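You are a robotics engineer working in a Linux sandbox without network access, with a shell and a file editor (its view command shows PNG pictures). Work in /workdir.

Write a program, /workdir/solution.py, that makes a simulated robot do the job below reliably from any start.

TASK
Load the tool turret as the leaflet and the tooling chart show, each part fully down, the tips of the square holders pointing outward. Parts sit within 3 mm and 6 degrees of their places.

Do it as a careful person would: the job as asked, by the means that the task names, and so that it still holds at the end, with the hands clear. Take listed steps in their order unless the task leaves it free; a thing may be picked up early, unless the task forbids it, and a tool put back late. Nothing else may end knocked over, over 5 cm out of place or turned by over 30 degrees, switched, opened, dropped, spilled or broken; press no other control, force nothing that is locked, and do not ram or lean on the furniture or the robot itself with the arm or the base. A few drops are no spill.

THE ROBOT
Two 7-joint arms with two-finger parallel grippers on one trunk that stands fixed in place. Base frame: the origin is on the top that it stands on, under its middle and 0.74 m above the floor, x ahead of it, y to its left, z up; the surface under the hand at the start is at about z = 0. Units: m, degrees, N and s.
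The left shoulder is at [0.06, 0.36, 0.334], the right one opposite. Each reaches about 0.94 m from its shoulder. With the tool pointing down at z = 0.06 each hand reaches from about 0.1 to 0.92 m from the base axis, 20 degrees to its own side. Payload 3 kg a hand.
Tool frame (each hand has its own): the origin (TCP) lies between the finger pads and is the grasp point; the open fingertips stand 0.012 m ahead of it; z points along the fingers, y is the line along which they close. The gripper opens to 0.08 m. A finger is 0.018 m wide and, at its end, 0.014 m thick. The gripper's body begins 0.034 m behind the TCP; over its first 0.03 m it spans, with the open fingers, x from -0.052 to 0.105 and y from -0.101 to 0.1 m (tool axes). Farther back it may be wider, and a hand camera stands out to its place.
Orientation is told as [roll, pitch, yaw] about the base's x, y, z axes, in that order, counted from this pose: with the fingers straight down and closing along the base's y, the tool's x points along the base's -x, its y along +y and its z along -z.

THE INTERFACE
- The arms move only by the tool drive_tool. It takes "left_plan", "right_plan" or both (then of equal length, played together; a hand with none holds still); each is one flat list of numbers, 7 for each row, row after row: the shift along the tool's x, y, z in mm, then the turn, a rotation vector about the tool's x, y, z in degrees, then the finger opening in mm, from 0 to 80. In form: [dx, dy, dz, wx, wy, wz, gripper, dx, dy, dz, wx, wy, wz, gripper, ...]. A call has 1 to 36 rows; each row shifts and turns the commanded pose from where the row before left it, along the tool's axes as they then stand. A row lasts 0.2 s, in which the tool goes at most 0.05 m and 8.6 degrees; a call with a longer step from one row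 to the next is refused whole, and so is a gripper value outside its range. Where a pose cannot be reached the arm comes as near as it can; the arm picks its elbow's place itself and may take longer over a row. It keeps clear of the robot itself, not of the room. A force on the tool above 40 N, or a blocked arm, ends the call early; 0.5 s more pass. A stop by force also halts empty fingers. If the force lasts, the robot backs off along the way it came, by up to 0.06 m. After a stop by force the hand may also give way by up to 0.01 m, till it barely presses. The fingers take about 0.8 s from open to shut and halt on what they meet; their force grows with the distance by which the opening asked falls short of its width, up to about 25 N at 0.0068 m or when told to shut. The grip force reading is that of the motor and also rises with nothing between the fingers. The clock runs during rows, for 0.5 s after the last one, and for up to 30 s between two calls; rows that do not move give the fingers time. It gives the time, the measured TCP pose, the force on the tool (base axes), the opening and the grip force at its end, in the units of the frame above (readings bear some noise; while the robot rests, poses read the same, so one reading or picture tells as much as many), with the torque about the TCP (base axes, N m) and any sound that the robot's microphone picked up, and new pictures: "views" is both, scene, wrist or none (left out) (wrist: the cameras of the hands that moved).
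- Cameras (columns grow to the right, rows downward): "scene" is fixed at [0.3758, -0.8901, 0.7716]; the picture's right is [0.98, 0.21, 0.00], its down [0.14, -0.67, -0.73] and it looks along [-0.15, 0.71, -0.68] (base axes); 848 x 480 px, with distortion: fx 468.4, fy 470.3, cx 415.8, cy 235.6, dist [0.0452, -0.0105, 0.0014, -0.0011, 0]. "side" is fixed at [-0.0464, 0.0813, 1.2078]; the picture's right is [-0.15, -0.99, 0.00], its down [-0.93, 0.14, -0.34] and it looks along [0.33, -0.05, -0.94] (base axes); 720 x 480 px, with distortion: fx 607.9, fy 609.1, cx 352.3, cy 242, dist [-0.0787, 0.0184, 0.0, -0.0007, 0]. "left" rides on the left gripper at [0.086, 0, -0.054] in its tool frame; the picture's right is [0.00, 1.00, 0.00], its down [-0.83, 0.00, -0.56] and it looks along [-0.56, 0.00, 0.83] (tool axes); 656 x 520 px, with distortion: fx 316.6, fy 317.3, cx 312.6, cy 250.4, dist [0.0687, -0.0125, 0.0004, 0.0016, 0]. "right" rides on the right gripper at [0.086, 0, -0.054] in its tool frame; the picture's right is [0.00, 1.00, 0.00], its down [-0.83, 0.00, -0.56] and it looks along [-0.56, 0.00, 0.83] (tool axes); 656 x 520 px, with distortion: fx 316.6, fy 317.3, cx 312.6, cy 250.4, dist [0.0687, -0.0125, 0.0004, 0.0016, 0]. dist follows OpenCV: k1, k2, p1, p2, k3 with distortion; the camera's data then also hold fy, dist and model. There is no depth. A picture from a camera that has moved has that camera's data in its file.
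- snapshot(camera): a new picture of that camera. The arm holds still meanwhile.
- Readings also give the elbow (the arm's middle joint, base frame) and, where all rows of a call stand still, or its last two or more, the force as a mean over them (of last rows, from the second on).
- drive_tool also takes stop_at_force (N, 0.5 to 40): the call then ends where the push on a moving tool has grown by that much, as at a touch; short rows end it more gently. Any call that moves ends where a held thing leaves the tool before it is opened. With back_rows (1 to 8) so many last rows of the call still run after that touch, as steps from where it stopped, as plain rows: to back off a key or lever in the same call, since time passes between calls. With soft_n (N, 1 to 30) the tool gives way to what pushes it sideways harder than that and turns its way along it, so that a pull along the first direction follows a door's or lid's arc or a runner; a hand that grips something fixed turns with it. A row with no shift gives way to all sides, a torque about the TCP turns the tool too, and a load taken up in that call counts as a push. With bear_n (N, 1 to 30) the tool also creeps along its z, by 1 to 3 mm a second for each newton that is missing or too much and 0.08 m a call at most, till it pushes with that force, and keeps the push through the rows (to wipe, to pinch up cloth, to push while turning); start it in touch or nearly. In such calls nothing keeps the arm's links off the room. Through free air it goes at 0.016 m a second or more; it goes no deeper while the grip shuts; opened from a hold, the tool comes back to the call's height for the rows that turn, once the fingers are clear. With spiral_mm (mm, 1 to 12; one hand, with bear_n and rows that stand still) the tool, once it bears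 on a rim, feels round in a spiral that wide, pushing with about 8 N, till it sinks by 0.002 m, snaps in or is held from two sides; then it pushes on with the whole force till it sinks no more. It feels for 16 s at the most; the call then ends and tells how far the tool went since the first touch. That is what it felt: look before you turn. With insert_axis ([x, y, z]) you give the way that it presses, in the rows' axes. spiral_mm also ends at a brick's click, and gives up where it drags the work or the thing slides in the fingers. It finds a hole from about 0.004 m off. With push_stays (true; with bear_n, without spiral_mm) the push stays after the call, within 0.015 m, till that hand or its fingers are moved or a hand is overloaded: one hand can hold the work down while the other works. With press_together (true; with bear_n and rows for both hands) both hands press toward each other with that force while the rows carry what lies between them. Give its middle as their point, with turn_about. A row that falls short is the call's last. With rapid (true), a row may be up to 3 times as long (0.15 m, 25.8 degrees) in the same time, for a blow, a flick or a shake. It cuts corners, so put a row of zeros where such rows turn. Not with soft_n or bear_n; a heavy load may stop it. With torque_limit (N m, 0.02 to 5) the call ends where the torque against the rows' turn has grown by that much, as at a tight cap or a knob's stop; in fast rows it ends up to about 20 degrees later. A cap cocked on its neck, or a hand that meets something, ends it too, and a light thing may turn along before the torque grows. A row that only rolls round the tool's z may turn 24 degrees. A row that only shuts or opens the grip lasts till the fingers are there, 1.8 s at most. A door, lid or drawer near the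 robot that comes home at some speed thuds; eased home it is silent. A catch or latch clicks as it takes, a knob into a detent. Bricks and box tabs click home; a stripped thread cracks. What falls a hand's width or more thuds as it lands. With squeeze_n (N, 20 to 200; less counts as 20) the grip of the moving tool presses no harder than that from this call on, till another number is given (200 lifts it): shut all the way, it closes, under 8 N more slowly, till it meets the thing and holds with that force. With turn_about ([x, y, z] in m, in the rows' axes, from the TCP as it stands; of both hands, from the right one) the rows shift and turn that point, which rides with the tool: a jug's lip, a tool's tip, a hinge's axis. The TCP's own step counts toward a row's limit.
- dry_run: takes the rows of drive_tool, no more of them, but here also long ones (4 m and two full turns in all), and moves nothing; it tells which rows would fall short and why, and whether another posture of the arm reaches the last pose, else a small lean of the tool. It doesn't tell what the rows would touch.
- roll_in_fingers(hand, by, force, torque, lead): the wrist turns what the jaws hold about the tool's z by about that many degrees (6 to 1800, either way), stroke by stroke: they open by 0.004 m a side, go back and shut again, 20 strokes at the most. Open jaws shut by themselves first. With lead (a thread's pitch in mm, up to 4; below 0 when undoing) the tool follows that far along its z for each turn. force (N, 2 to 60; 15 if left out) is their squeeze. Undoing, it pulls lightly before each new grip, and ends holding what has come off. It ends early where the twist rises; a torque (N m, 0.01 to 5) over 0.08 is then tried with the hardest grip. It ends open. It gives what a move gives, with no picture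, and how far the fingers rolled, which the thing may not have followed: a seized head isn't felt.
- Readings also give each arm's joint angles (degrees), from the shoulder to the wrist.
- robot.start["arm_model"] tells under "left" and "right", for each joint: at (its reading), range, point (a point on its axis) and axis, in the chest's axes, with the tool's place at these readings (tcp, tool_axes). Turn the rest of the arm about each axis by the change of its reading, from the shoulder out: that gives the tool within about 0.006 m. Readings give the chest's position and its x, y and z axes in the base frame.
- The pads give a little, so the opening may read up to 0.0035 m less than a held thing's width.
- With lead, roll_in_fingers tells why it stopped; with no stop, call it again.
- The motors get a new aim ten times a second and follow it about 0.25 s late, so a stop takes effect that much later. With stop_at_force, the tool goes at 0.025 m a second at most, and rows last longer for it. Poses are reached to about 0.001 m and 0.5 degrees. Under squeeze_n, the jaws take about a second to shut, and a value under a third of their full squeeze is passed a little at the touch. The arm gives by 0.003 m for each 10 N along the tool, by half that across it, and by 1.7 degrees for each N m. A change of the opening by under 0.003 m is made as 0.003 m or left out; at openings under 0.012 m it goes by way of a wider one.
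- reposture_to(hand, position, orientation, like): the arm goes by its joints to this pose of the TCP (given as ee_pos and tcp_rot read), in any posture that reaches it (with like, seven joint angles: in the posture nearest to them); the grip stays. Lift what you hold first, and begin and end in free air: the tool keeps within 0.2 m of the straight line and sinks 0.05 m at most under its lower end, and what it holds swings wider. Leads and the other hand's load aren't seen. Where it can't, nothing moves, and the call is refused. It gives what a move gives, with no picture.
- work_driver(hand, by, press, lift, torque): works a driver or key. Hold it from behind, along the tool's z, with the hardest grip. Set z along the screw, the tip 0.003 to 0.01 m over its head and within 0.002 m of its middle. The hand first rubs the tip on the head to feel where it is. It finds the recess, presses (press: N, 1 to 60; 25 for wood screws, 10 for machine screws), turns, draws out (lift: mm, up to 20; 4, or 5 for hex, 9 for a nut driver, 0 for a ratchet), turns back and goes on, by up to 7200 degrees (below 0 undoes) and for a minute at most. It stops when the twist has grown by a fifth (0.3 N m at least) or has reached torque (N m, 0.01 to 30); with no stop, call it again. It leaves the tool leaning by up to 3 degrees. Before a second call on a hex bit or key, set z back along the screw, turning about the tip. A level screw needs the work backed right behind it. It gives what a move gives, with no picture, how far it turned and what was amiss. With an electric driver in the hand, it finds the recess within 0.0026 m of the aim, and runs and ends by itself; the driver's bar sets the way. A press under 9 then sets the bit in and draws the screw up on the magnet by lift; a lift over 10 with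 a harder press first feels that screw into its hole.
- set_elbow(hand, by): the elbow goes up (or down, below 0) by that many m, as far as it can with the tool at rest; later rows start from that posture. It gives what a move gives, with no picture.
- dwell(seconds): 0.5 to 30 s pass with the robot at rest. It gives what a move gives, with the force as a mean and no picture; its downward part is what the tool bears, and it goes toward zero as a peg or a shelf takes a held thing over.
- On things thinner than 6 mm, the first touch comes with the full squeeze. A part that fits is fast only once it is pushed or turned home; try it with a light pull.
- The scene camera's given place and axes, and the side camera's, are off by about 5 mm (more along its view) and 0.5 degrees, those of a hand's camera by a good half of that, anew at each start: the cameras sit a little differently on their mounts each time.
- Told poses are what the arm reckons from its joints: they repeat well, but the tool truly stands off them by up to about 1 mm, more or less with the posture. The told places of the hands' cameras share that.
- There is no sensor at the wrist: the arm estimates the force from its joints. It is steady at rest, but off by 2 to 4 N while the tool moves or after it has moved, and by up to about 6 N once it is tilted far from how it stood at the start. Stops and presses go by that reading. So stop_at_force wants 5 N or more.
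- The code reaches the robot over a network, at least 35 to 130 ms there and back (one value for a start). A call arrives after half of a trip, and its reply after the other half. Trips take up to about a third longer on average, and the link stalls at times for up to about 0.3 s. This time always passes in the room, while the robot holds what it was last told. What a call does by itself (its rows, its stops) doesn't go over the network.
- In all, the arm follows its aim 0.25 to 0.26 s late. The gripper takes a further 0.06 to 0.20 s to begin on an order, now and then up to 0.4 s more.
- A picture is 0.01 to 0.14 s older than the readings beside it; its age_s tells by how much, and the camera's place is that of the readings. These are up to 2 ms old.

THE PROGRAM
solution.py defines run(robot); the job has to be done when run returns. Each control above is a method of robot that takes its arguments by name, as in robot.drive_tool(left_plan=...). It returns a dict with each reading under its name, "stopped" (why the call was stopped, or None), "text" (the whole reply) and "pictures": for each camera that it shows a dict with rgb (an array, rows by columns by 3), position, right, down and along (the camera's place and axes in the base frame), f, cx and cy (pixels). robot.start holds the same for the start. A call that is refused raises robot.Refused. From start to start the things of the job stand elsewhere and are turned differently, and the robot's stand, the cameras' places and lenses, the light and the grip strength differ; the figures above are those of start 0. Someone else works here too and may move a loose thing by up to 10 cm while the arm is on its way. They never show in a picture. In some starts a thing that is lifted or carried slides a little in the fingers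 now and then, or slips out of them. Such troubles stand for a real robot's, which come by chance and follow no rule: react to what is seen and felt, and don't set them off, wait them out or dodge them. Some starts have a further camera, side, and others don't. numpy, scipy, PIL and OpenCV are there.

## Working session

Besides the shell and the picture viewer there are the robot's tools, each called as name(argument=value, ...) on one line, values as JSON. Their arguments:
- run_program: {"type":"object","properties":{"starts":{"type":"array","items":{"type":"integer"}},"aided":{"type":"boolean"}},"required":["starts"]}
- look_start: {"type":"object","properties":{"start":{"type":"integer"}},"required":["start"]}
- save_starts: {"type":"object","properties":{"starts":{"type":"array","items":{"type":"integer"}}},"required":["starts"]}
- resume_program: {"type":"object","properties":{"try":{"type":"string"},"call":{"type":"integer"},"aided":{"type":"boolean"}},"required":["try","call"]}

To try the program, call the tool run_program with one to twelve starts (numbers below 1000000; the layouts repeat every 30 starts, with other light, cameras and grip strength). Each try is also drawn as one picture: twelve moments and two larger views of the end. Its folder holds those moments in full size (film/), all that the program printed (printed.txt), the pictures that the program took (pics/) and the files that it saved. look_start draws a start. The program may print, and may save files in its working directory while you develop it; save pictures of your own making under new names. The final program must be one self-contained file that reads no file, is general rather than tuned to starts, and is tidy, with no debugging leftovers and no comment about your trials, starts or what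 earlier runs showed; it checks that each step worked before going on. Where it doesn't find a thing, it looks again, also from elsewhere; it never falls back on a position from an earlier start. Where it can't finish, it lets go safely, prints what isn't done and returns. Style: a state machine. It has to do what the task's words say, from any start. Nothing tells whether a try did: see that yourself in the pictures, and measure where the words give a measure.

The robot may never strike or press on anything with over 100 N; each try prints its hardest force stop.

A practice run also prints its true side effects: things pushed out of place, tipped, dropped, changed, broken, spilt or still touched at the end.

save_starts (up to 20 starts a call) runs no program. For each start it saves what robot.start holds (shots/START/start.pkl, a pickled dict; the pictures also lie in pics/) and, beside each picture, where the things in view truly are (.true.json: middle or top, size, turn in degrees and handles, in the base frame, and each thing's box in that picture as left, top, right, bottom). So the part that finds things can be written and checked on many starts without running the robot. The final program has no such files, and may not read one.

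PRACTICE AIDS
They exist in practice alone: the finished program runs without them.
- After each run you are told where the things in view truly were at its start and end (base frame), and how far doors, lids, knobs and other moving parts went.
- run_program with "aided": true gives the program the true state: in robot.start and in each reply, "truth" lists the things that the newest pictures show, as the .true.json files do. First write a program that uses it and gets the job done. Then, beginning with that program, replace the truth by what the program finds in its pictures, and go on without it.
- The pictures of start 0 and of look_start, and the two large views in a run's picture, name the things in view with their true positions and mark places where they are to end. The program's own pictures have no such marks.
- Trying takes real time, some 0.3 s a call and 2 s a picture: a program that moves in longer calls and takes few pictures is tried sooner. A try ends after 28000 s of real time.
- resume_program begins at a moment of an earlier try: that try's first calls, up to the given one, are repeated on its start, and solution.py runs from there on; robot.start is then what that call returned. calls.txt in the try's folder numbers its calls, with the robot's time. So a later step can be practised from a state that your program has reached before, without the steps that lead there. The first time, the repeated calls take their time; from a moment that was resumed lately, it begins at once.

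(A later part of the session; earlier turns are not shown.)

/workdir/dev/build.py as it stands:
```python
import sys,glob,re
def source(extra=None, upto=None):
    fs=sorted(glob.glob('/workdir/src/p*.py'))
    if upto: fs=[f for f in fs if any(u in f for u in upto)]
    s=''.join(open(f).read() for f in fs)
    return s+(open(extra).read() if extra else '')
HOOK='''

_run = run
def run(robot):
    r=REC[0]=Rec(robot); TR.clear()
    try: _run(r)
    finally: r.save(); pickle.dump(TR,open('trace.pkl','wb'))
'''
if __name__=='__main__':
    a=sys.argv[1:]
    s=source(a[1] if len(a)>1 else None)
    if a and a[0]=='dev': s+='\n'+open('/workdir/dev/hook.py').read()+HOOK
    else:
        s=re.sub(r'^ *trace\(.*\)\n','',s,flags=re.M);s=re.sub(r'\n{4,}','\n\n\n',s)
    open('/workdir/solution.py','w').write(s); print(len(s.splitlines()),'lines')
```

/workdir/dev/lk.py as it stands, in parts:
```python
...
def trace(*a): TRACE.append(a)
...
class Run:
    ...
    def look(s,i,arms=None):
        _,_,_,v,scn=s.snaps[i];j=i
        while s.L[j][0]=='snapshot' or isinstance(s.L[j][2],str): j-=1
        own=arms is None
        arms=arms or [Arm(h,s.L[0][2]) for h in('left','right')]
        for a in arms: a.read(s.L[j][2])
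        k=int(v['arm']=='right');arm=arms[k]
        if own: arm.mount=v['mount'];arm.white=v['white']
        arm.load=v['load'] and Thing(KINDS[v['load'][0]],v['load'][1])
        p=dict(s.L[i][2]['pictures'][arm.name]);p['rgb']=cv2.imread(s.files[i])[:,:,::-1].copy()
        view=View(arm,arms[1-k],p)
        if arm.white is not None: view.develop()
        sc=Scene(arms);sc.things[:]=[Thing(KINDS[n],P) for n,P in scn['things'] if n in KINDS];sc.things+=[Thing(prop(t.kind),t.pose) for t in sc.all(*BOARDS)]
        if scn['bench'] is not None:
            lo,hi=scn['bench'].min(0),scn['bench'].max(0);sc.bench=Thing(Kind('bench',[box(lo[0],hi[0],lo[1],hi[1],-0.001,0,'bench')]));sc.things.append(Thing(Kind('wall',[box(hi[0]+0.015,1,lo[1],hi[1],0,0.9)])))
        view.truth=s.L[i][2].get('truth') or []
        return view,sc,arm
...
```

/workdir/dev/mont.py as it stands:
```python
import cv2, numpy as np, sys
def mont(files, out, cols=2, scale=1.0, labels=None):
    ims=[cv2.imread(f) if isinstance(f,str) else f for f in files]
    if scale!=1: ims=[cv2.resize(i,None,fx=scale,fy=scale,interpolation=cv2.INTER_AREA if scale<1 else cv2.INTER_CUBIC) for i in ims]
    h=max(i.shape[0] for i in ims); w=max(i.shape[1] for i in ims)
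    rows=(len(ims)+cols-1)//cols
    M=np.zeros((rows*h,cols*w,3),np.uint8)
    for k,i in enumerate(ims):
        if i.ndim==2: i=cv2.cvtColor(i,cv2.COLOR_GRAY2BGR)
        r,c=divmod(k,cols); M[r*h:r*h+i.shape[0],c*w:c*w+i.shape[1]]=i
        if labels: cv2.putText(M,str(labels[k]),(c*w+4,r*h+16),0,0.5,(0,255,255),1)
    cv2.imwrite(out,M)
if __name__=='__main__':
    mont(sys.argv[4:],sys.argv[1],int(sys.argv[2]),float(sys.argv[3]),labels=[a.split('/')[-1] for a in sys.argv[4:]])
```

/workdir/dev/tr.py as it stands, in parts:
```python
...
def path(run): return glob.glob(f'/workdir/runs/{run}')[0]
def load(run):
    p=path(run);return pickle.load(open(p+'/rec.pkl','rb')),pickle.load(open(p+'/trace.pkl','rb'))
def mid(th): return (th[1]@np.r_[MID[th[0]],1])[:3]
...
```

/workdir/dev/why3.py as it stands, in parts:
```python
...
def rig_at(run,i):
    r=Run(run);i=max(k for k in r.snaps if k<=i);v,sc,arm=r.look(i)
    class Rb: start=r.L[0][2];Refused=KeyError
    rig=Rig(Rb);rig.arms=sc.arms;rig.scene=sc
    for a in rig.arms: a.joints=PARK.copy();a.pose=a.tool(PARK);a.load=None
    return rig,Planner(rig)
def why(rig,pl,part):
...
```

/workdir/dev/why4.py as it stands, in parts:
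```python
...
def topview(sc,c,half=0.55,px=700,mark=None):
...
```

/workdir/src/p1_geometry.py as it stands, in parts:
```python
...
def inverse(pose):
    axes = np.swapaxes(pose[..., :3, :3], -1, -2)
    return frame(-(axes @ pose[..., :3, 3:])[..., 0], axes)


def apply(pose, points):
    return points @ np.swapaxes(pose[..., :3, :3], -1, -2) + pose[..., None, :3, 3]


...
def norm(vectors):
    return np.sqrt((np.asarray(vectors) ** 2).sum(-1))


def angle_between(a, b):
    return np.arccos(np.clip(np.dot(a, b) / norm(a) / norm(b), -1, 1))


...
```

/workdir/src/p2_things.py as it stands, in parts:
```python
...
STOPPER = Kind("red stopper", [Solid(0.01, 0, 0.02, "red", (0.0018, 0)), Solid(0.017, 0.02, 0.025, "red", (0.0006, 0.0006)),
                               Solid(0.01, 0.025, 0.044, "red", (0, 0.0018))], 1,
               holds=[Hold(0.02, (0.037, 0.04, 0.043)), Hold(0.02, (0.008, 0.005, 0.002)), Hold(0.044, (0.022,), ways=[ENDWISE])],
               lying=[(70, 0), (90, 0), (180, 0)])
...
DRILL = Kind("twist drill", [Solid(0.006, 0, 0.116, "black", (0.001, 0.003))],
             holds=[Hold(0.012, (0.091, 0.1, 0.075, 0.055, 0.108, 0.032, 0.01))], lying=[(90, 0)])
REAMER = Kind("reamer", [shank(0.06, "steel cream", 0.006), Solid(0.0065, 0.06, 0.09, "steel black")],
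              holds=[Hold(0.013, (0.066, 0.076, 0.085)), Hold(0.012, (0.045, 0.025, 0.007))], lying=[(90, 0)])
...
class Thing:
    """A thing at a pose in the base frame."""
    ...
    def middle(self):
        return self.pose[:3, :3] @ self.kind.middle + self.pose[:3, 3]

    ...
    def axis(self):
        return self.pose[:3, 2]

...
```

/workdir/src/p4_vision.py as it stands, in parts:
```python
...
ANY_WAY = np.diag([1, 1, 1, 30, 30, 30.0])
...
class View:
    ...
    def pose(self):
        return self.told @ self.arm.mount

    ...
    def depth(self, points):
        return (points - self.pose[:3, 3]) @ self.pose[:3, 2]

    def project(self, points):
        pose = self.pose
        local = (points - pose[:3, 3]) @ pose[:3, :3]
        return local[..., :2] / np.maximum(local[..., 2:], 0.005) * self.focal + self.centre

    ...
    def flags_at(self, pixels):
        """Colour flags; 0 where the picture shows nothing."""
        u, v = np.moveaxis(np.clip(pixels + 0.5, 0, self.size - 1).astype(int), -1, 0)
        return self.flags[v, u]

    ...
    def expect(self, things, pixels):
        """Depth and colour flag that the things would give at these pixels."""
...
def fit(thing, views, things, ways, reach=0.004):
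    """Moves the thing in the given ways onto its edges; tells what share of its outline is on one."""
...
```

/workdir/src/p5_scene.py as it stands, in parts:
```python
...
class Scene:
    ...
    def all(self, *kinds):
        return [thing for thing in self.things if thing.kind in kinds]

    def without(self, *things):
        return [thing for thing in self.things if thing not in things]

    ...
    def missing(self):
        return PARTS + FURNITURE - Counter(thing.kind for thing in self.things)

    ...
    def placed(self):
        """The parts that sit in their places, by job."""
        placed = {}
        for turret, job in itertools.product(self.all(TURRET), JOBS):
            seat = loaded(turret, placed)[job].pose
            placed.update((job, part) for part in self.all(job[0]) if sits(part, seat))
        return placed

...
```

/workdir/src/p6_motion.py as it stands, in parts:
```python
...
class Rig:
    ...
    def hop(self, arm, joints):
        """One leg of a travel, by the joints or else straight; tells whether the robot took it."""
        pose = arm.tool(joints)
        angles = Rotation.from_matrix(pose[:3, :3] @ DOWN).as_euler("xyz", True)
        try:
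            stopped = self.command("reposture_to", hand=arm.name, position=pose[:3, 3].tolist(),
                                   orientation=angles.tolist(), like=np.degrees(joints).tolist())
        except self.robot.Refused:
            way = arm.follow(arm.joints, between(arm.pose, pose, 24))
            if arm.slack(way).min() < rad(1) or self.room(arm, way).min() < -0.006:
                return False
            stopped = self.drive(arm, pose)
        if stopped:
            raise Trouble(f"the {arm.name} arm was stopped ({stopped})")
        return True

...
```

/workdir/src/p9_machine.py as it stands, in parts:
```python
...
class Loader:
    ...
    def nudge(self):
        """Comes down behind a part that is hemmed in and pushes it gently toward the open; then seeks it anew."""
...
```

```bash
cd /workdir/dev; export OMP_NUM_THREADS=1 OPENBLAS_NUM_THREADS=1; cat why3.py; cat p1.py; python tr.py 018_start104 500 610 -q | cut -c1-200; ls scenes | head -40
```

```text
"""why no grip, in the scene of a run at a snapshot: why3.py RUN call kind x y"""
from lk import *
def deg(t): return round(np.degrees(np.arccos(-t[2,2])))
def rig_at(run,i):
    r=Run(run);i=max(k for k in r.snaps if k<=i);v,sc,arm=r.look(i)
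    class Rb: start=r.L[0][2];Refused=KeyError
    rig=Rig(Rb);rig.arms=sc.arms;rig.scene=sc
    for a in rig.arms: a.joints=PARK.copy();a.pose=a.tool(PARK);a.load=None
    return rig,Planner(rig)
def why(rig,pl,part):
    sc=rig.scene;things=sc.without(part);kind=part.kind
    print(part.kind.name,part.middle*1000,part.axis,[(t.kind.name,np.round(t.middle*1000)) for t in things if norm(t.middle-part.middle)<0.2],'effort',pl.effort(part,things))
    rows=[]
    for b,g in ranked(kind,part.pose):
        tools=holding(kind,part.pose,g.pose);tools=tools[tools[:,2,2]<0.05]
        fg=np.min([clearance(things,apply(shifted(tools,h*Z),finger_points(g.width+2*PLAY))) for h in(0,0.02)],0)-0.0012
        for t,f in zip(tools[fg>-0.004],fg[fg>-0.004]):
            P=np.vstack([apply(shifted(t,h*Z),BODY_POINTS) for h in(0,0.02,RISE)]);bg=min([(o.distance(P,True).min()-0.006,o.kind.name) for o in things if norm(o.middle-part.middle)<0.35]+[(P[:,2].min()-0.006,'bench')])
            for a in rig.arms:
                q=a.postures(t,60)
                if len(q):
                    rm=rig.link_room(a,q,things,PARK);way=a.follow(q,[shifted(t,z*Z) for z in np.linspace(0,RISE,4)]);sl=np.degrees(a.slack(way).min((1,2)));sw=norm(np.diff(way,axis=1)).max(1)
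                    k=np.minimum(rm*1000,np.minimum(sl-3,(0.22-sw)*30)).argmax()
                    rows.append((a.name,deg(t),round(f*1000,1),round(bg[0]*1000,1),bg[1],round(rm[k]*1000,1),round(sl[k]),round(sw[k],2),g.width,np.round(np.degrees(q[k]))))
    for name in('left','right'):
      for lo,hi in((0,12),(12,25),(25,40),(40,55),(55,90)):
        R=sorted([r for r in rows if r[0]==name and lo<=r[1]<hi],key=lambda r:-min(r[2],r[3],r[5],r[6]-3,(0.22-r[7])*30))
        for r in R[:1]: print('  ',*r)
if __name__=='__main__':
    rig,pl=rig_at(sys.argv[1],int(sys.argv[2]));xy=np.array(sys.argv[3:5],float)
    why(rig,pl,min(rig.scene.all(*PARTS),key=lambda p:norm(p.middle[:2]-xy)))
"""Offline planner test on surveyed layouts."""
import sys,time,pickle;sys.path.insert(0,'/workdir/dev')
from build import source
from fake import Fake
def trace(*a): pass
exec(compile(source(upto=['p0','p1','p2','p3','p4','p5','p6','p7']),'sol','exec'))
np.set_printoptions(precision=3,suppress=True,linewidth=190)
KINDS={k.name:k for k in [*PARTS,*FURNITURE,MAST,FOOT]}
def setup(s):
    rig=Rig(Fake(s,globals()));sc=rig.scene;th,b,T,_=pickle.load(open(f'/workdir/dev/scenes/{s}.pkl','rb'))
    sc.things[:]=[Thing(KINDS[n],p) for n,p in th if n in KINDS]
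    sc.things+=[Thing(prop(t.kind),t.pose) for t in sc.all(*BOARDS)]
    lo,hi=b.min(0),b.max(0);sc.bench=Thing(Kind('bench',[box(lo[0],hi[0],lo[1],hi[1],-0.001,0)]));sc.things.append(Thing(Kind('wall',[box(hi[0]+0.015,1,lo[1],hi[1],0,0.9)])))
    for t in T:
        if t['name']=='blanking stopper' and t['tilt']>120:
            p=min(sc.all(STOPPER),key=lambda p:norm(p.middle-t['centre']));p.pose=p.pose@frame((0,0,0.044),turn(0,np.pi))
    for a in rig.arms: rig.robot._set(a.name,PARK);a.read(rig.robot.state)
    return rig,Planner(rig)
def deg(tool): return round(float(np.degrees(np.arccos(np.clip(-tool[2,2],-1,1)))))
def carry_out(rig,pl,plan,move):
    arm,part=plan.arm,plan.part
    if not plan.width:
        if move: rig.park(rig.other(arm));rig.set_fingers(arm,0.006);rig.travel(arm,plan.pick.hover)
        d=plan.goal;pl.nudged.append(part.middle);part.pose=shifted(part.pose,d);pl.shifts[part]-=1;return f'PUSH{arm.name[0].upper()}{deg(plan.pick.tool)}:{np.round(d[:2]*100).astype(int)}'
    if move: rig.park(rig.other(arm));arm.asked=plan.width+0.012;rig.set_fingers(arm,arm.asked);rig.travel(arm,plan.pick.hover);rig.glide(arm,plan.pick.tool)
    arm.opening=plan.width;rig.scene.things.remove(part);arm.load=Thing(part.kind,inverse(plan.pick.tool)@part.pose)
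    if move: rig.set_fingers(arm,plan.width);rig.glide(arm,shifted(arm.pose,RISE*Z))
    else: arm.joints=plan.pick.hover
    for k in range(4):
        end=pl.set_down(arm,plan.goal)
        if not end or k==3: raise Trouble('no set down %d'%k)
        try: rig.travel(arm,end.hover);break
        except NoWay: pass
    rig.glide(arm,end.tool)
    part.pose=end.tool@arm.load.pose;arm.load=None;rig.scene.things.append(part)
    if move: rig.glide(arm,shifted(arm.pose,RISE*Z))
    return f"{part.kind.name[:3]}{arm.name[0].upper()}{deg(plan.pick.tool)}/{deg(end.tool)}:{plan.cost:.1f}" +f'w{plan.width*1000:.0f}'*(part.kind.holds[0].width!=plan.width)+'!'*k if plan.cost>5.5 or deg(end.tool)>45 or k or part.kind.holds[0].width!=plan.width else part.kind.name[:3]
def solve(rig,pl,move=True):
    sc=rig.scene;out=[]
    for _ in range(40):
        placed=sc.placed();jobs=next(filter(None,[[j for j in st if j not in placed] for st in STEPS]),None)
        if not jobs: return out
        plan=pl.next_carry(jobs,placed)
        if not plan: return out+[f'STUCK {[(p.kind.name,p.middle,round(p.axis[2],2)) for p in sc.all(*[j[0] for j in jobs]) if p not in placed.values()]} {[j[1] for j in jobs]}']
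        try: o=carry_out(rig,pl,plan,move)
        except Trouble as e:
            if plan.arm.load: return out+['TROUBLE',e]
            out.append(f'!{e}');continue
        pl.shifts[plan.part]+=not plan.job
        out.append(o if plan.job else '['+o+f'>{round(np.degrees(np.arccos(np.clip(plan.part.axis[2],-1,1))))}]')
    return out+['LOOP']
if __name__=='__main__':
    for s in sys.argv[1:]:
        s=int(s.split('start')[-1])%30;t=time.time();rig,pl=setup(s)
        try: out=solve(rig,pl)
        except Trouble as e: out=['TROUBLE',e]
        print(s,f'{time.time()-t:.0f}s',len(rig.robot.calls),*out,flush=True)
501 == PLAN square holder [200. 448.  36.] tilt 0 left lean 45 cost 8.6 job 6 q [ -43  -11   -6  166   17   68 -169]
522 lower short 0.2 [0.9 0.9 3.2] 
525 == PLAN None
525 --REVIEW cpu 308 real 1045
561 == PLAN None
561 --REVIEW cpu 316 real 1109
598 == PLAN None
598 --GIVEUP cpu 324 real 1164
598 == PLAN round holder [ 431. -432.   34.] tilt 0 right lean 15 cost 2.1 job 2 q [-16   0   5 150   2  45   5]
calls 1168 cpu 448 real 2055
0.pkl
1.pkl
10.pkl
11.pkl
12.pkl
13.pkl
14.pkl
15.pkl
16.pkl
17.pkl
18.pkl
19.pkl
2.pkl
20.pkl
21.pkl
22.pkl
23.pkl
24.pkl
25.pkl
26.pkl
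27.pkl
28.pkl
29.pkl
3.pkl
4.pkl
5.pkl
6.pkl
7.pkl
8.pkl
9.pkl
```

```bash
cd /workdir/dev; export OMP_NUM_THREADS=1 OPENBLAS_NUM_THREADS=1; cat > /tmp/q.py <<'E'
import sys;sys.path.insert(0,'/workdir/dev')
from why4 import *
rig,pl=rig_at('018_start104',597);sc=rig.scene
for p in sc.all(STOPPER): print(p.middle,p.axis,p in sc.placed().values())
r=Run('018_start104');v,_,_=r.look(max(k for k in r.snaps if k<=597))
print([(t['name'],t['centre'],t['tilt']) for l in r.L[520:598] if l[0]=='snapshot' for t in l[2].get('truth') or [] if 'stopper' in t['name']][:6])
part=[p for p in sc.all(STOPPER) if p not in sc.placed().values()][0]
why(rig,pl,part)
cv2.imwrite('/workdir/view/a.png',topview(sc,part.middle[:2],half=0.3,mark=part))
print(pl.nudge(part))
E
python /tmp/q.py
```

```text
[ 0.29 -0.09  0.06] [-0. -0.  1.] True
[ 0.13 -0.43  0.02] [ 0.21 -0.92  0.34] False
[('blanking stopper', [0.29, -0.086, 0.058], 0), ('blanking stopper', [0.126, -0.431, 0.017], 112), ('blanking stopper', [0.29, -0.086, 0.058], 0), ('blanking stopper', [0.126, -0.431, 0.017], 112), ('blanking stopper', [0.29, -0.086, 0.058], 0), ('blanking stopper', [0.126, -0.431, 0.017], 112)]
red stopper [ 125.84 -429.45   16.45] [ 0.21 -0.92  0.34] [("arm's foot", array([  60., -360.,   75.])), ('holder stand', array([ 245., -275.,   19.])), ('tool stand', array([ 276., -398.,   16.])), ('reamer', array([ 276., -398.,   49.])), ('stock stop', array([ 241., -491.,   34.]))] effort inf
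   right 10 -1.1 -35.0 arm's foot -15.9 -10 0.54 0.02 [ -70.   18.   -5.  169. -147.   -4.  -31.]
   right 17 -3.5 -25.9 arm's foot 0.5 0 0.34 0.02 [-45.  23.  16. 164. 144. -12.  91.]
   right 25 -2.6 -20.7 arm's foot 19.5 1 0.27 0.02 [  87.  -34. -143.  158.  148.  -21.   52.]
   right 45 -1.3 -8.2 bench 44.3 1 0.19 0.02 [ 29.  65. -66. 169.  80.  97. 102.]
   right 56 -0.9 -11.1 arm's foot 28.4 10 0.13 0.02 [   3.  -86. -122.  159.  -69.  100.   47.]
None
```

View /workdir/view/a.png

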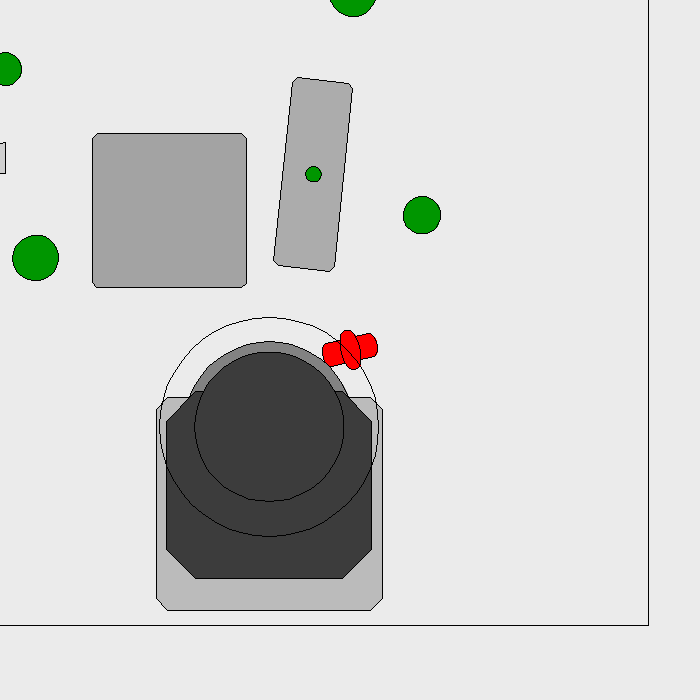

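```bash
cd /workdir/dev; export OMP_NUM_THREADS=1 OPENBLAS_NUM_THREADS=1; python tr.py 018_start104 990 1168 | cut -c1-220; cat > /tmp/q.py <<'E'
import sys;sys.path.insert(0,'/workdir/dev')
from why4 import *
rig,pl=rig_at('018_start104',1147);sc=rig.scene
print(sc.missing())
part=sc.all(DRILL)[0]
why(rig,pl,part)
cv2.imwrite('/workdir/view/a.png',topview(sc,part.middle[:2],half=0.3,mark=part))
print(pl.nudge(part))
E
python /tmp/q.py
```

```text
994 grip 0.012 0.0107
996 measure [0.14 0.57 0.11] d [-1.4  0.6  3. ] rot 0.0 err[-2.2 -1.   2.8] tilt 90.0/90
996 measure [0.12 0.74 0.36] d [ 6.8 21.6  2.2] rot 5.2 err[ 4.7 20.6  5. ] tilt 95.1/90
1000 measure [0.24 0.78 0.2 ] d [-1.1  1.  -0.1] rot 0.0 err[ 2.5 -4.5 19.8] tilt 0.2/175
1000 measure [0.47 0.82 0.25] d [ -2.8   1.9 -37.4] rot 7.7 err[ -0.3  -2.6 -17.6] tilt 7.8/175
1005 measure [0.21 0.78 0.23] d [-0.7  0.7 -0. ] rot 0.0 err[ 4.8 -5.3 20.6] tilt 0.3/174
1005 measure [0.2  0.77 0.3 ] d [-4.   2.6  0.3] rot 4.8 err[ 0.7 -2.7 20.9] tilt 4.6/174
1007 measure [0.13 0.69 0.17] d [-0.9  0.8 -0. ] rot 0.0 err[ 3.6 -5.1 19.1] tilt 0.2/174
1007 measure [0.44 0.83 0.23] d [  5.7  -3.7 -18.5] rot 7.7 err[ 9.3 -8.9  0.6] tilt 7.7/174
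1010 measure [0.27 0.83 0.13] d [-0.4  0.1 -0. ] rot 0.0 err[ 6.9 -6.4 18.7] tilt 0.2/168
1010 measure [0.27 0.82 0.13] d [ 7.1 -4.6  0.7] rot 8.7 err[ 13.9 -11.   19.4] tilt 8.9/168
1013 lower short -0.6 [ 2.3 -0.9  5.5] 
1016 confirm twist drill [-0.7   0.17  0.23] moved [ 1.2 -3.2  0. ] err[119.7 -13.4 116. ] tilt 0.0/90
1016 --REVIEW cpu 397 real 1787
1025 confirm twist drill [-0.76  0.14  0.1 ] moved [1.3 0.  0. ] err[119.8 -10.2 116. ] tilt 0.0/90
1025 == PLAN None
1025 --REVIEW cpu 408 real 1798
1063 == PLAN None
1063 --REVIEW cpu 417 real 1856
1103 == PLAN twist drill [110. -49.   6.] tilt 90 left lean 0 cost 16.8 job None q [ 55  13  23 147 -14  22  96]
1110 --NUDGE cpu 426 real 1950
1114 --REVIEW cpu 426 real 1961
1125 == PLAN twist drill [142. -35.   6.] tilt 90 left lean 0 cost 16.6 job None q [ 59  10  18 150  -9  20 100]
1132 --NUDGE cpu 435 real 2001
1136 --REVIEW cpu 435 real 2006
1147 == PLAN None
1147 --GIVEUP cpu 445 real 2017
1147 --INSPECT cpu 445 real 2017
1165 --LET_GO cpu 448 real 2050
calls 1168 cpu 448 real 2055
Counter({<lk.Kind object at 0x7f738849c4d0>: 1})Traceback (most recent call last):
  File "/tmp/q.py", line 5, in <module>
    part=sc.all(DRILL)[0]
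         ~~~~~~~~~~~~~^^^
IndexError: list index out of range
```

View /workdir/view/a.png

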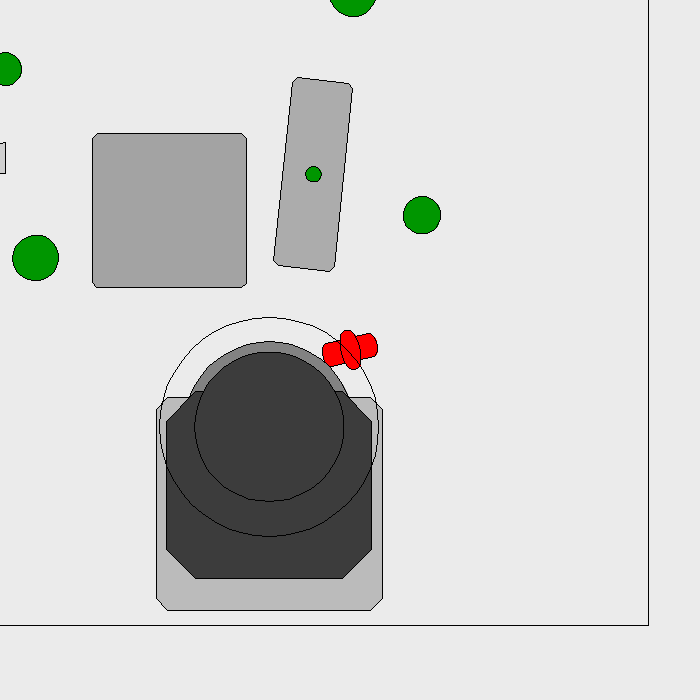

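```bash
cd /workdir/dev; export OMP_NUM_THREADS=1 OPENBLAS_NUM_THREADS=1; python tr.py 018_start104 925 1000 -c -l | grep -i -E "drill|PLAN|--|STOP" | cut -c1-220; python - <<'E'
import tr
L,T=tr.load('018_start104')
print([i for i in range(925,1000) if L[i][0]=='snapshot'])
E
```

```text
939 == PLAN reamer [ 276. -398.   49.] tilt 0 left lean 30 cost 2.7 job 5 q [ 39  62  47  73 -15  47 -66]
959 == PLAN twist drill [263. 426.  62.] tilt 0 left lean 30 cost 3.3 job 2 q [-11 -24  -6 167  -5  66  -1]
963 confirm twist drill [0.15 0.67 0.59] moved [1.2 0.3 0. ] err[ 1.1  0.2 -0. ] tilt 0.0/0
966 confirm twist drill [0.26 0.68 0.5 ] moved [1.5 0.5 0. ] err[ 2.6  0.7 -0. ] tilt 0.0/0
973 --DROPPED cpu 387 real 1722
975 --REVIEW cpu 387 real 1724
987 socket twist drill [ 276. -398.   62.] 0 [0. 0. 0.]
987 socket twist drill [ 276. -398.   62.] 0 [0. 0. 0.]
987 socket twist drill [230. -60. 122.] 0 [0. 0. 0.]
987 lead twist drill [216. 310.   6.] 90 [0.66 0.81 0.34]
987 lead twist drill [233. 336.  44.] 90 [0.6  0.84 0.81]
987 lead twist drill [254. 453.   6.] 90 [0.3  0.95 0.85]
987 lead twist drill [289. 441.   6.] 90 [0.32 0.97 0.87]
987 lead twist drill [58. 22.  6.] 90 [0. 0. 0.]
987 lead twist drill [272.  66.  14.] 90 [0.19 0.37 0.29]
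987 settle twist drill [233. 336.  44.] 90 [0.6  0.84 0.81] [0.6  0.84 0.81]
987 == PLAN twist drill [233. 336.  44.] tilt 90 left lean 47 cost 7.3 job 2 q [ -27  -11    2  170   28   65 -146]
990 confirm twist drill [0.42 0.67 0.54] moved [-1.4 -3.7  0. ] err[-0.1 -1.8 -0. ] tilt 90.0/90
[926, 931, 934, 939, 942, 945, 948, 951, 954, 959, 963, 966, 970, 977, 981, 987, 990, 993, 996]
```

```bash
cd /workdir/dev; export OMP_NUM_THREADS=1 OPENBLAS_NUM_THREADS=1; python lk.py 018_start104 977 981 987 990 993 996 -f
```

```text
(no output)
```

View /workdir/view/a.png

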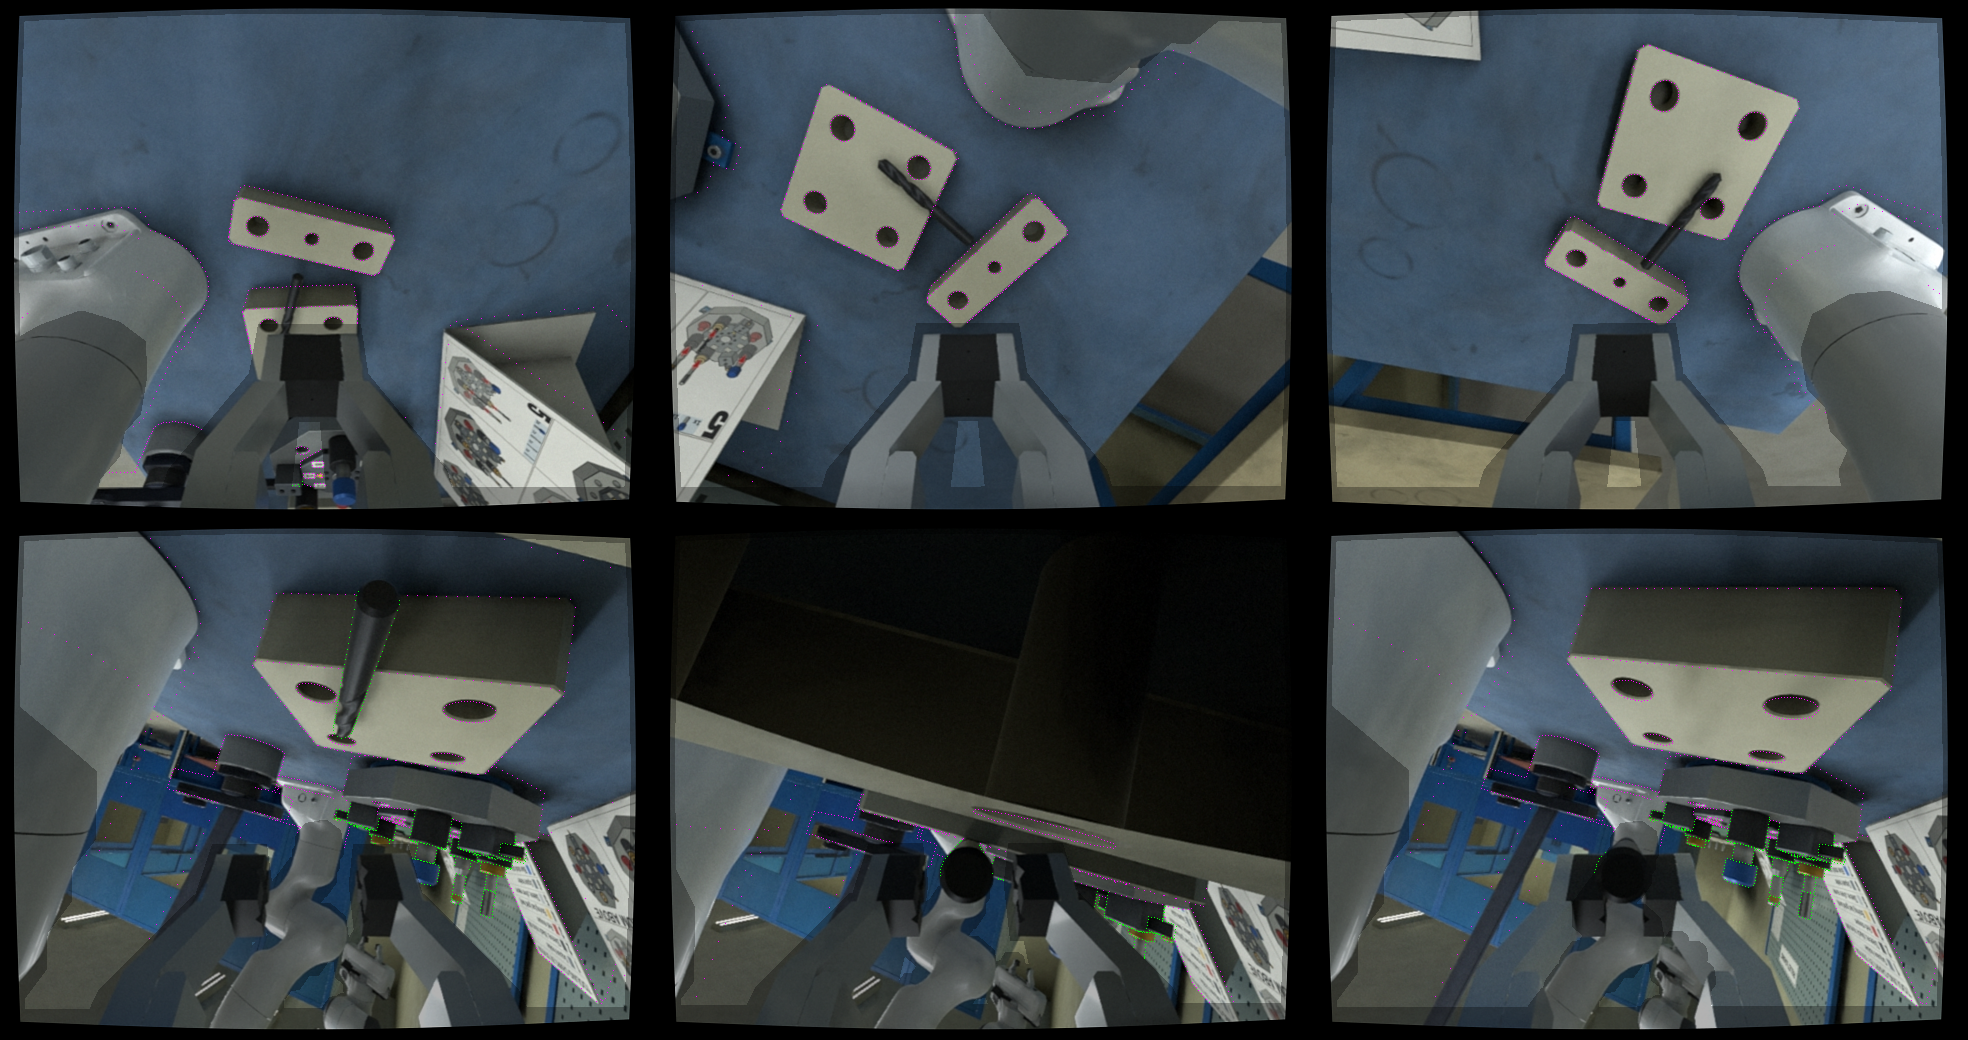

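```bash
cd /workdir/dev; export OMP_NUM_THREADS=1 OPENBLAS_NUM_THREADS=1; cat > /tmp/q.py <<'E'
import sys;sys.path.insert(0,'/workdir/dev')
from lk import *
ims=[]
for run in sorted(glob.glob('/workdir/runs/01[6-8]*')):
    if not os.path.exists(run+'/trace.pkl'): continue
    r=Run(os.path.basename(run))
    for kind in (REAMER,DRILL):
      n=0
      for i in r.snaps:
        t=[P for nme,P in r.snaps[i][4]['things'] if nme==kind.name]
        if not t: continue
        th=Thing(kind,t[0]);p=r.L[i][2]['pictures'][r.snaps[i][3]['arm']]
        d=norm(th.middle-p['position'])
        lying=abs(th.axis[2])<0.8
        if d<(0.32 if lying else 0.2 if kind is REAMER else 0) and n<(3 if lying else 1):
            v,sc,arm=r.look(i)
            u=v.project(th.middle)
            if not v.flags_at(u): continue
            n+=1
            s=0.07*v.focal[0]/v.depth(th.middle)
            M=np.array([[160/s,0,160-u[0]*160/s],[0,160/s,160-u[1]*160/s]])
            im=cv2.warpAffine(v.rgb[:,:,::-1].copy(),M,(320,320),flags=cv2.INTER_CUBIC)
            cv2.putText(im,f'{os.path.basename(run)} {i} {d:.2f}',(2,14),0,0.45,(0,255,255));ims.append(im)
print(len(ims));mont(ims[:24],'/workdir/view/a.png',6)
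E
python /tmp/q.py
```

```text
10
```

View /workdir/view/a.png

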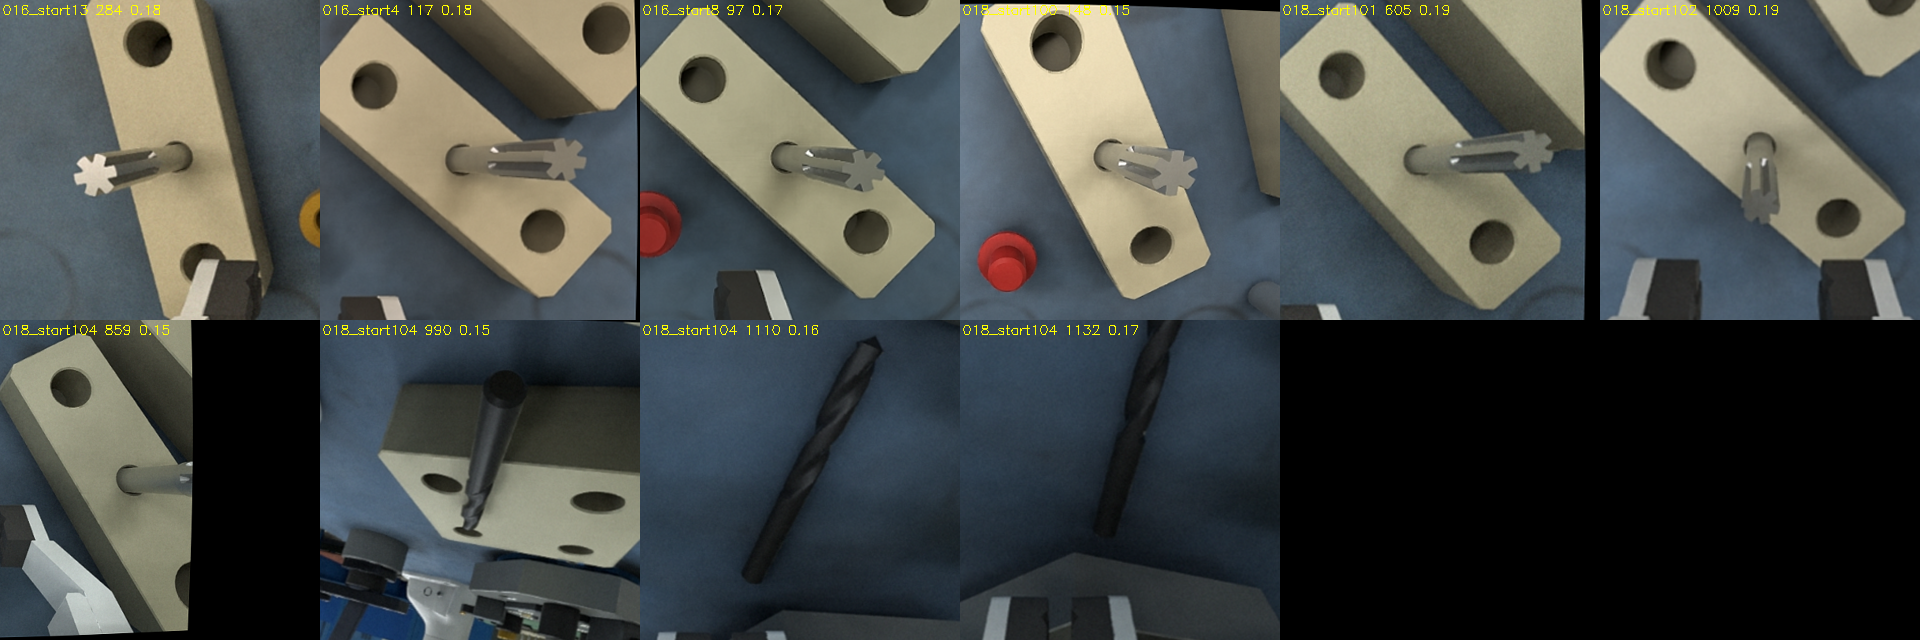

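```bash
cd /workdir/dev; export OMP_NUM_THREADS=1 OPENBLAS_NUM_THREADS=1; cat > /tmp/q.py <<'E'
import sys;sys.path.insert(0,'/workdir/dev')
from lk import *
def rough(view,thing,lo,hi,things,A=0.7):
    x,y,_=apply(inverse(thing.pose),view.pose[None,:3,3])[0]
    a,z=np.mgrid[-A:A:9j,lo:hi:16j].reshape(2,-1);ang=a+np.arctan2(y,x)
    pts=apply(thing.pose,np.c_[0.006*np.cos(ang),0.006*np.sin(ang),z]);px=view.project(pts)
    ok=(view.flags_at(px)>0)&(view.expect(things,px)[0]>view.depth(pts)-0.002)
    if ok.mean()<0.9: return np.nan
    l=np.log(ndimage.map_coordinates(view.shades[...,0],px.T[::-1],order=1)+0.05)
    M=np.c_[a*0+1,a,a*a,z,z*a][ok];l=l[ok]
    return abs(l-M@np.linalg.lstsq(M,l,rcond=None)[0]).mean()
out=[]
for run in sorted(glob.glob('/workdir/runs/01[6-8]*')):
    if not os.path.exists(run+'/trace.pkl'): continue
    r=Run(os.path.basename(run))
    for kind in (REAMER,DRILL):
      n=0
      for i in r.snaps:
        t=[P for nme,P in r.snaps[i][4]['things'] if nme==kind.name]
        if not t: continue
        th=Thing(kind,t[0]);p=r.L[i][2]['pictures'][r.snaps[i][3]['arm']]
        s=th.middle-p['position'];d=norm(s);ang=np.degrees(angle_between(s,th.axis));ang=min(ang,180-ang)
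        lying=abs(th.axis[2])<0.8
        if d<0.36 and ang>25 and (n<5 or lying) and (lying or th.pose[2,3]<0.01):
            v,sc,arm=r.look(i)
            th=sc.all(kind)[0]
            if not v.flags_at(v.project(th.middle)): continue
            fit(th,[v],sc.things,ANY_WAY[:2]*0.5,0.003)
            L=kind.length
            lo=(0.003,0.03) if lying else (0.031,0.048)
            a,b=rough(v,th,*lo,sc.without(th)),rough(v,th,L-0.032,L-0.005,sc.without(th))
            if np.isfinite(a+b): n+=1;print(os.path.basename(run),i,kind.name,'lying'*lying,f'd {d:.2f} ang {ang:.0f} foot {a:.3f} head {b:.3f} ratio {b/a:.1f}')
E
python /tmp/q.py
```

```text
Traceback (most recent call last):
  File "/tmp/q.py", line 32, in <module>
    if np.isfinite(a+b): n+=1;print(os.path.basename(run),i,kind.name,'lying'*lying,f'd {d:.2f} ang {ang:.0f} foot {a:.3f} head {b:.3f} ratio {b/a:.1f}')
                                                                      ~~~~~~~^~~~~~
TypeError: can't multiply sequence by non-int of type 'numpy.bool'
```

```bash
cd /workdir/dev; export OMP_NUM_THREADS=1 OPENBLAS_NUM_THREADS=1; sed -i "s/'lying'\*lying/'lying'*int(lying)/" /tmp/q.py; python /tmp/q.py
```

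```text
016_start13 167 reamer  d 0.30 ang 55 foot 0.030 head 0.169 ratio 5.7
016_start13 173 reamer  d 0.30 ang 55 foot 0.038 head 0.170 ratio 4.5
016_start13 284 reamer  d 0.18 ang 25 foot 0.032 head 0.102 ratio 3.2
016_start13 290 reamer  d 0.18 ang 26 foot 0.032 head 0.104 ratio 3.3
016_start13 72 twist drill  d 0.32 ang 72 foot 0.078 head 0.127 ratio 1.6
016_start22 77 reamer  d 0.29 ang 63 foot 0.028 head 0.145 ratio 5.2
016_start22 83 reamer  d 0.29 ang 63 foot 0.037 head 0.146 ratio 4.0
016_start23 57 reamer  d 0.26 ang 65 foot 0.037 head 0.211 ratio 5.7
016_start23 63 reamer  d 0.26 ang 65 foot 0.027 head 0.209 ratio 7.7
016_start4 117 reamer  d 0.18 ang 29 foot 0.028 head 0.151 ratio 5.5
016_start4 123 reamer  d 0.18 ang 30 foot 0.029 head 0.147 ratio 5.2
016_start4 59 twist drill  d 0.23 ang 66 foot 0.039 head 0.152 ratio 3.9
016_start4 66 twist drill  d 0.35 ang 26 foot 0.038 head 0.160 ratio 4.2
016_start4 140 twist drill  d 0.20 ang 41 foot 0.043 head 0.159 ratio 3.7
016_start4 151 twist drill  d 0.35 ang 29 foot 0.045 head 0.149 ratio 3.3
018_start100 571 reamer  d 0.25 ang 63 foot 0.033 head 0.145 ratio 4.4
018_start100 577 reamer  d 0.25 ang 63 foot 0.013 head 0.011 ratio 0.8
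018_start100 648 reamer  d 0.26 ang 58 foot 0.038 head 0.194 ratio 5.1
018_start100 655 reamer  d 0.25 ang 57 foot 0.036 head 0.197 ratio 5.5
018_start100 850 reamer  d 0.32 ang 47 foot 0.041 head 0.137 ratio 3.4
018_start100 561 twist drill  d 0.35 ang 46 foot 0.068 head 0.116 ratio 1.7
018_start100 563 twist drill  d 0.19 ang 25 foot 0.049 head 0.220 ratio 4.5
018_start100 725 twist drill  d 0.28 ang 51 foot 0.042 head 0.191 ratio 4.5
018_start100 729 twist drill  d 0.25 ang 36 foot 0.064 head 0.151 ratio 2.4
018_start100 963 twist drill  d 0.17 ang 35 foot 0.034 head 0.142 ratio 4.2
018_start101 203 reamer  d 0.32 ang 66 foot 0.020 head 0.221 ratio 11.1
018_start101 206 reamer  d 0.32 ang 67 foot 0.021 head 0.220 ratio 10.3
018_start101 220 reamer  d 0.36 ang 27 foot 0.029 head 0.114 ratio 3.9
018_start101 311 reamer  d 0.25 ang 64 foot 0.033 head 0.212 ratio 6.4
018_start101 319 reamer  d 0.26 ang 64 foot 0.038 head 0.211 ratio 5.6
018_start101 125 twist drill  d 0.21 ang 67 foot 0.040 head 0.091 ratio 2.3
018_start101 131 twist drill  d 0.21 ang 67 foot 0.081 head 0.278 ratio 3.4
018_start101 669 twist drill  d 0.30 ang 48 foot 0.108 head 0.136 ratio 1.3
018_start101 708 twist drill  d 0.35 ang 60 foot 0.112 head 0.141 ratio 1.3
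018_start101 799 twist drill  d 0.13 ang 31 foot 0.017 head 0.119 ratio 7.0
018_start102 413 reamer  d 0.20 ang 28 foot 0.037 head 0.188 ratio 5.1
018_start102 419 reamer  d 0.20 ang 28 foot 0.043 head 0.194 ratio 4.6
018_start102 659 reamer  d 0.33 ang 41 foot 0.028 head 0.127 ratio 4.5
018_start102 882 reamer  d 0.24 ang 53 foot 0.037 head 0.182 ratio 4.9
018_start102 888 reamer  d 0.24 ang 53 foot 0.018 head 0.185 ratio 10.6
018_start102 166 twist drill  d 0.34 ang 59 foot 0.050 head 0.127 ratio 2.6
018_start102 209 twist drill  d 0.35 ang 60 foot 0.073 head 0.120 ratio 1.6
018_start102 278 twist drill  d 0.27 ang 52 foot 0.039 head 0.178 ratio 4.5
018_start102 286 twist drill  d 0.27 ang 52 foot 0.042 head 0.198 ratio 4.7
018_start102 304 twist drill  d 0.36 ang 46 foot 0.067 head 0.157 ratio 2.3
018_start104 111 reamer  d 0.32 ang 26 foot 0.035 head 0.124 ratio 3.5
018_start104 115 reamer  d 0.35 ang 41 foot 0.053 head 0.192 ratio 3.6
018_start104 140 reamer  d 0.22 ang 41 foot 0.037 head 0.159 ratio 4.3
018_start104 700 reamer  d 0.36 ang 67 foot 0.032 head 0.139 ratio 4.4
018_start104 856 reamer  d 0.21 ang 28 foot 0.031 head 0.113 ratio 3.6
018_start104 79 twist drill  d 0.30 ang 39 foot 0.075 head 0.114 ratio 1.5
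018_start104 399 twist drill  d 0.35 ang 28 foot 0.029 head 0.213 ratio 7.5
018_start104 414 twist drill  d 0.35 ang 29 foot 0.045 head 0.179 ratio 4.0
018_start104 444 twist drill  d 0.36 ang 32 foot 0.046 head 0.191 ratio 4.1
018_start104 454 twist drill  d 0.22 ang 74 foot 0.029 head 0.105 ratio 3.6
018_start104 1110 twist drill lying d 0.16 ang 71 foot 0.043 head 0.186 ratio 4.3
```

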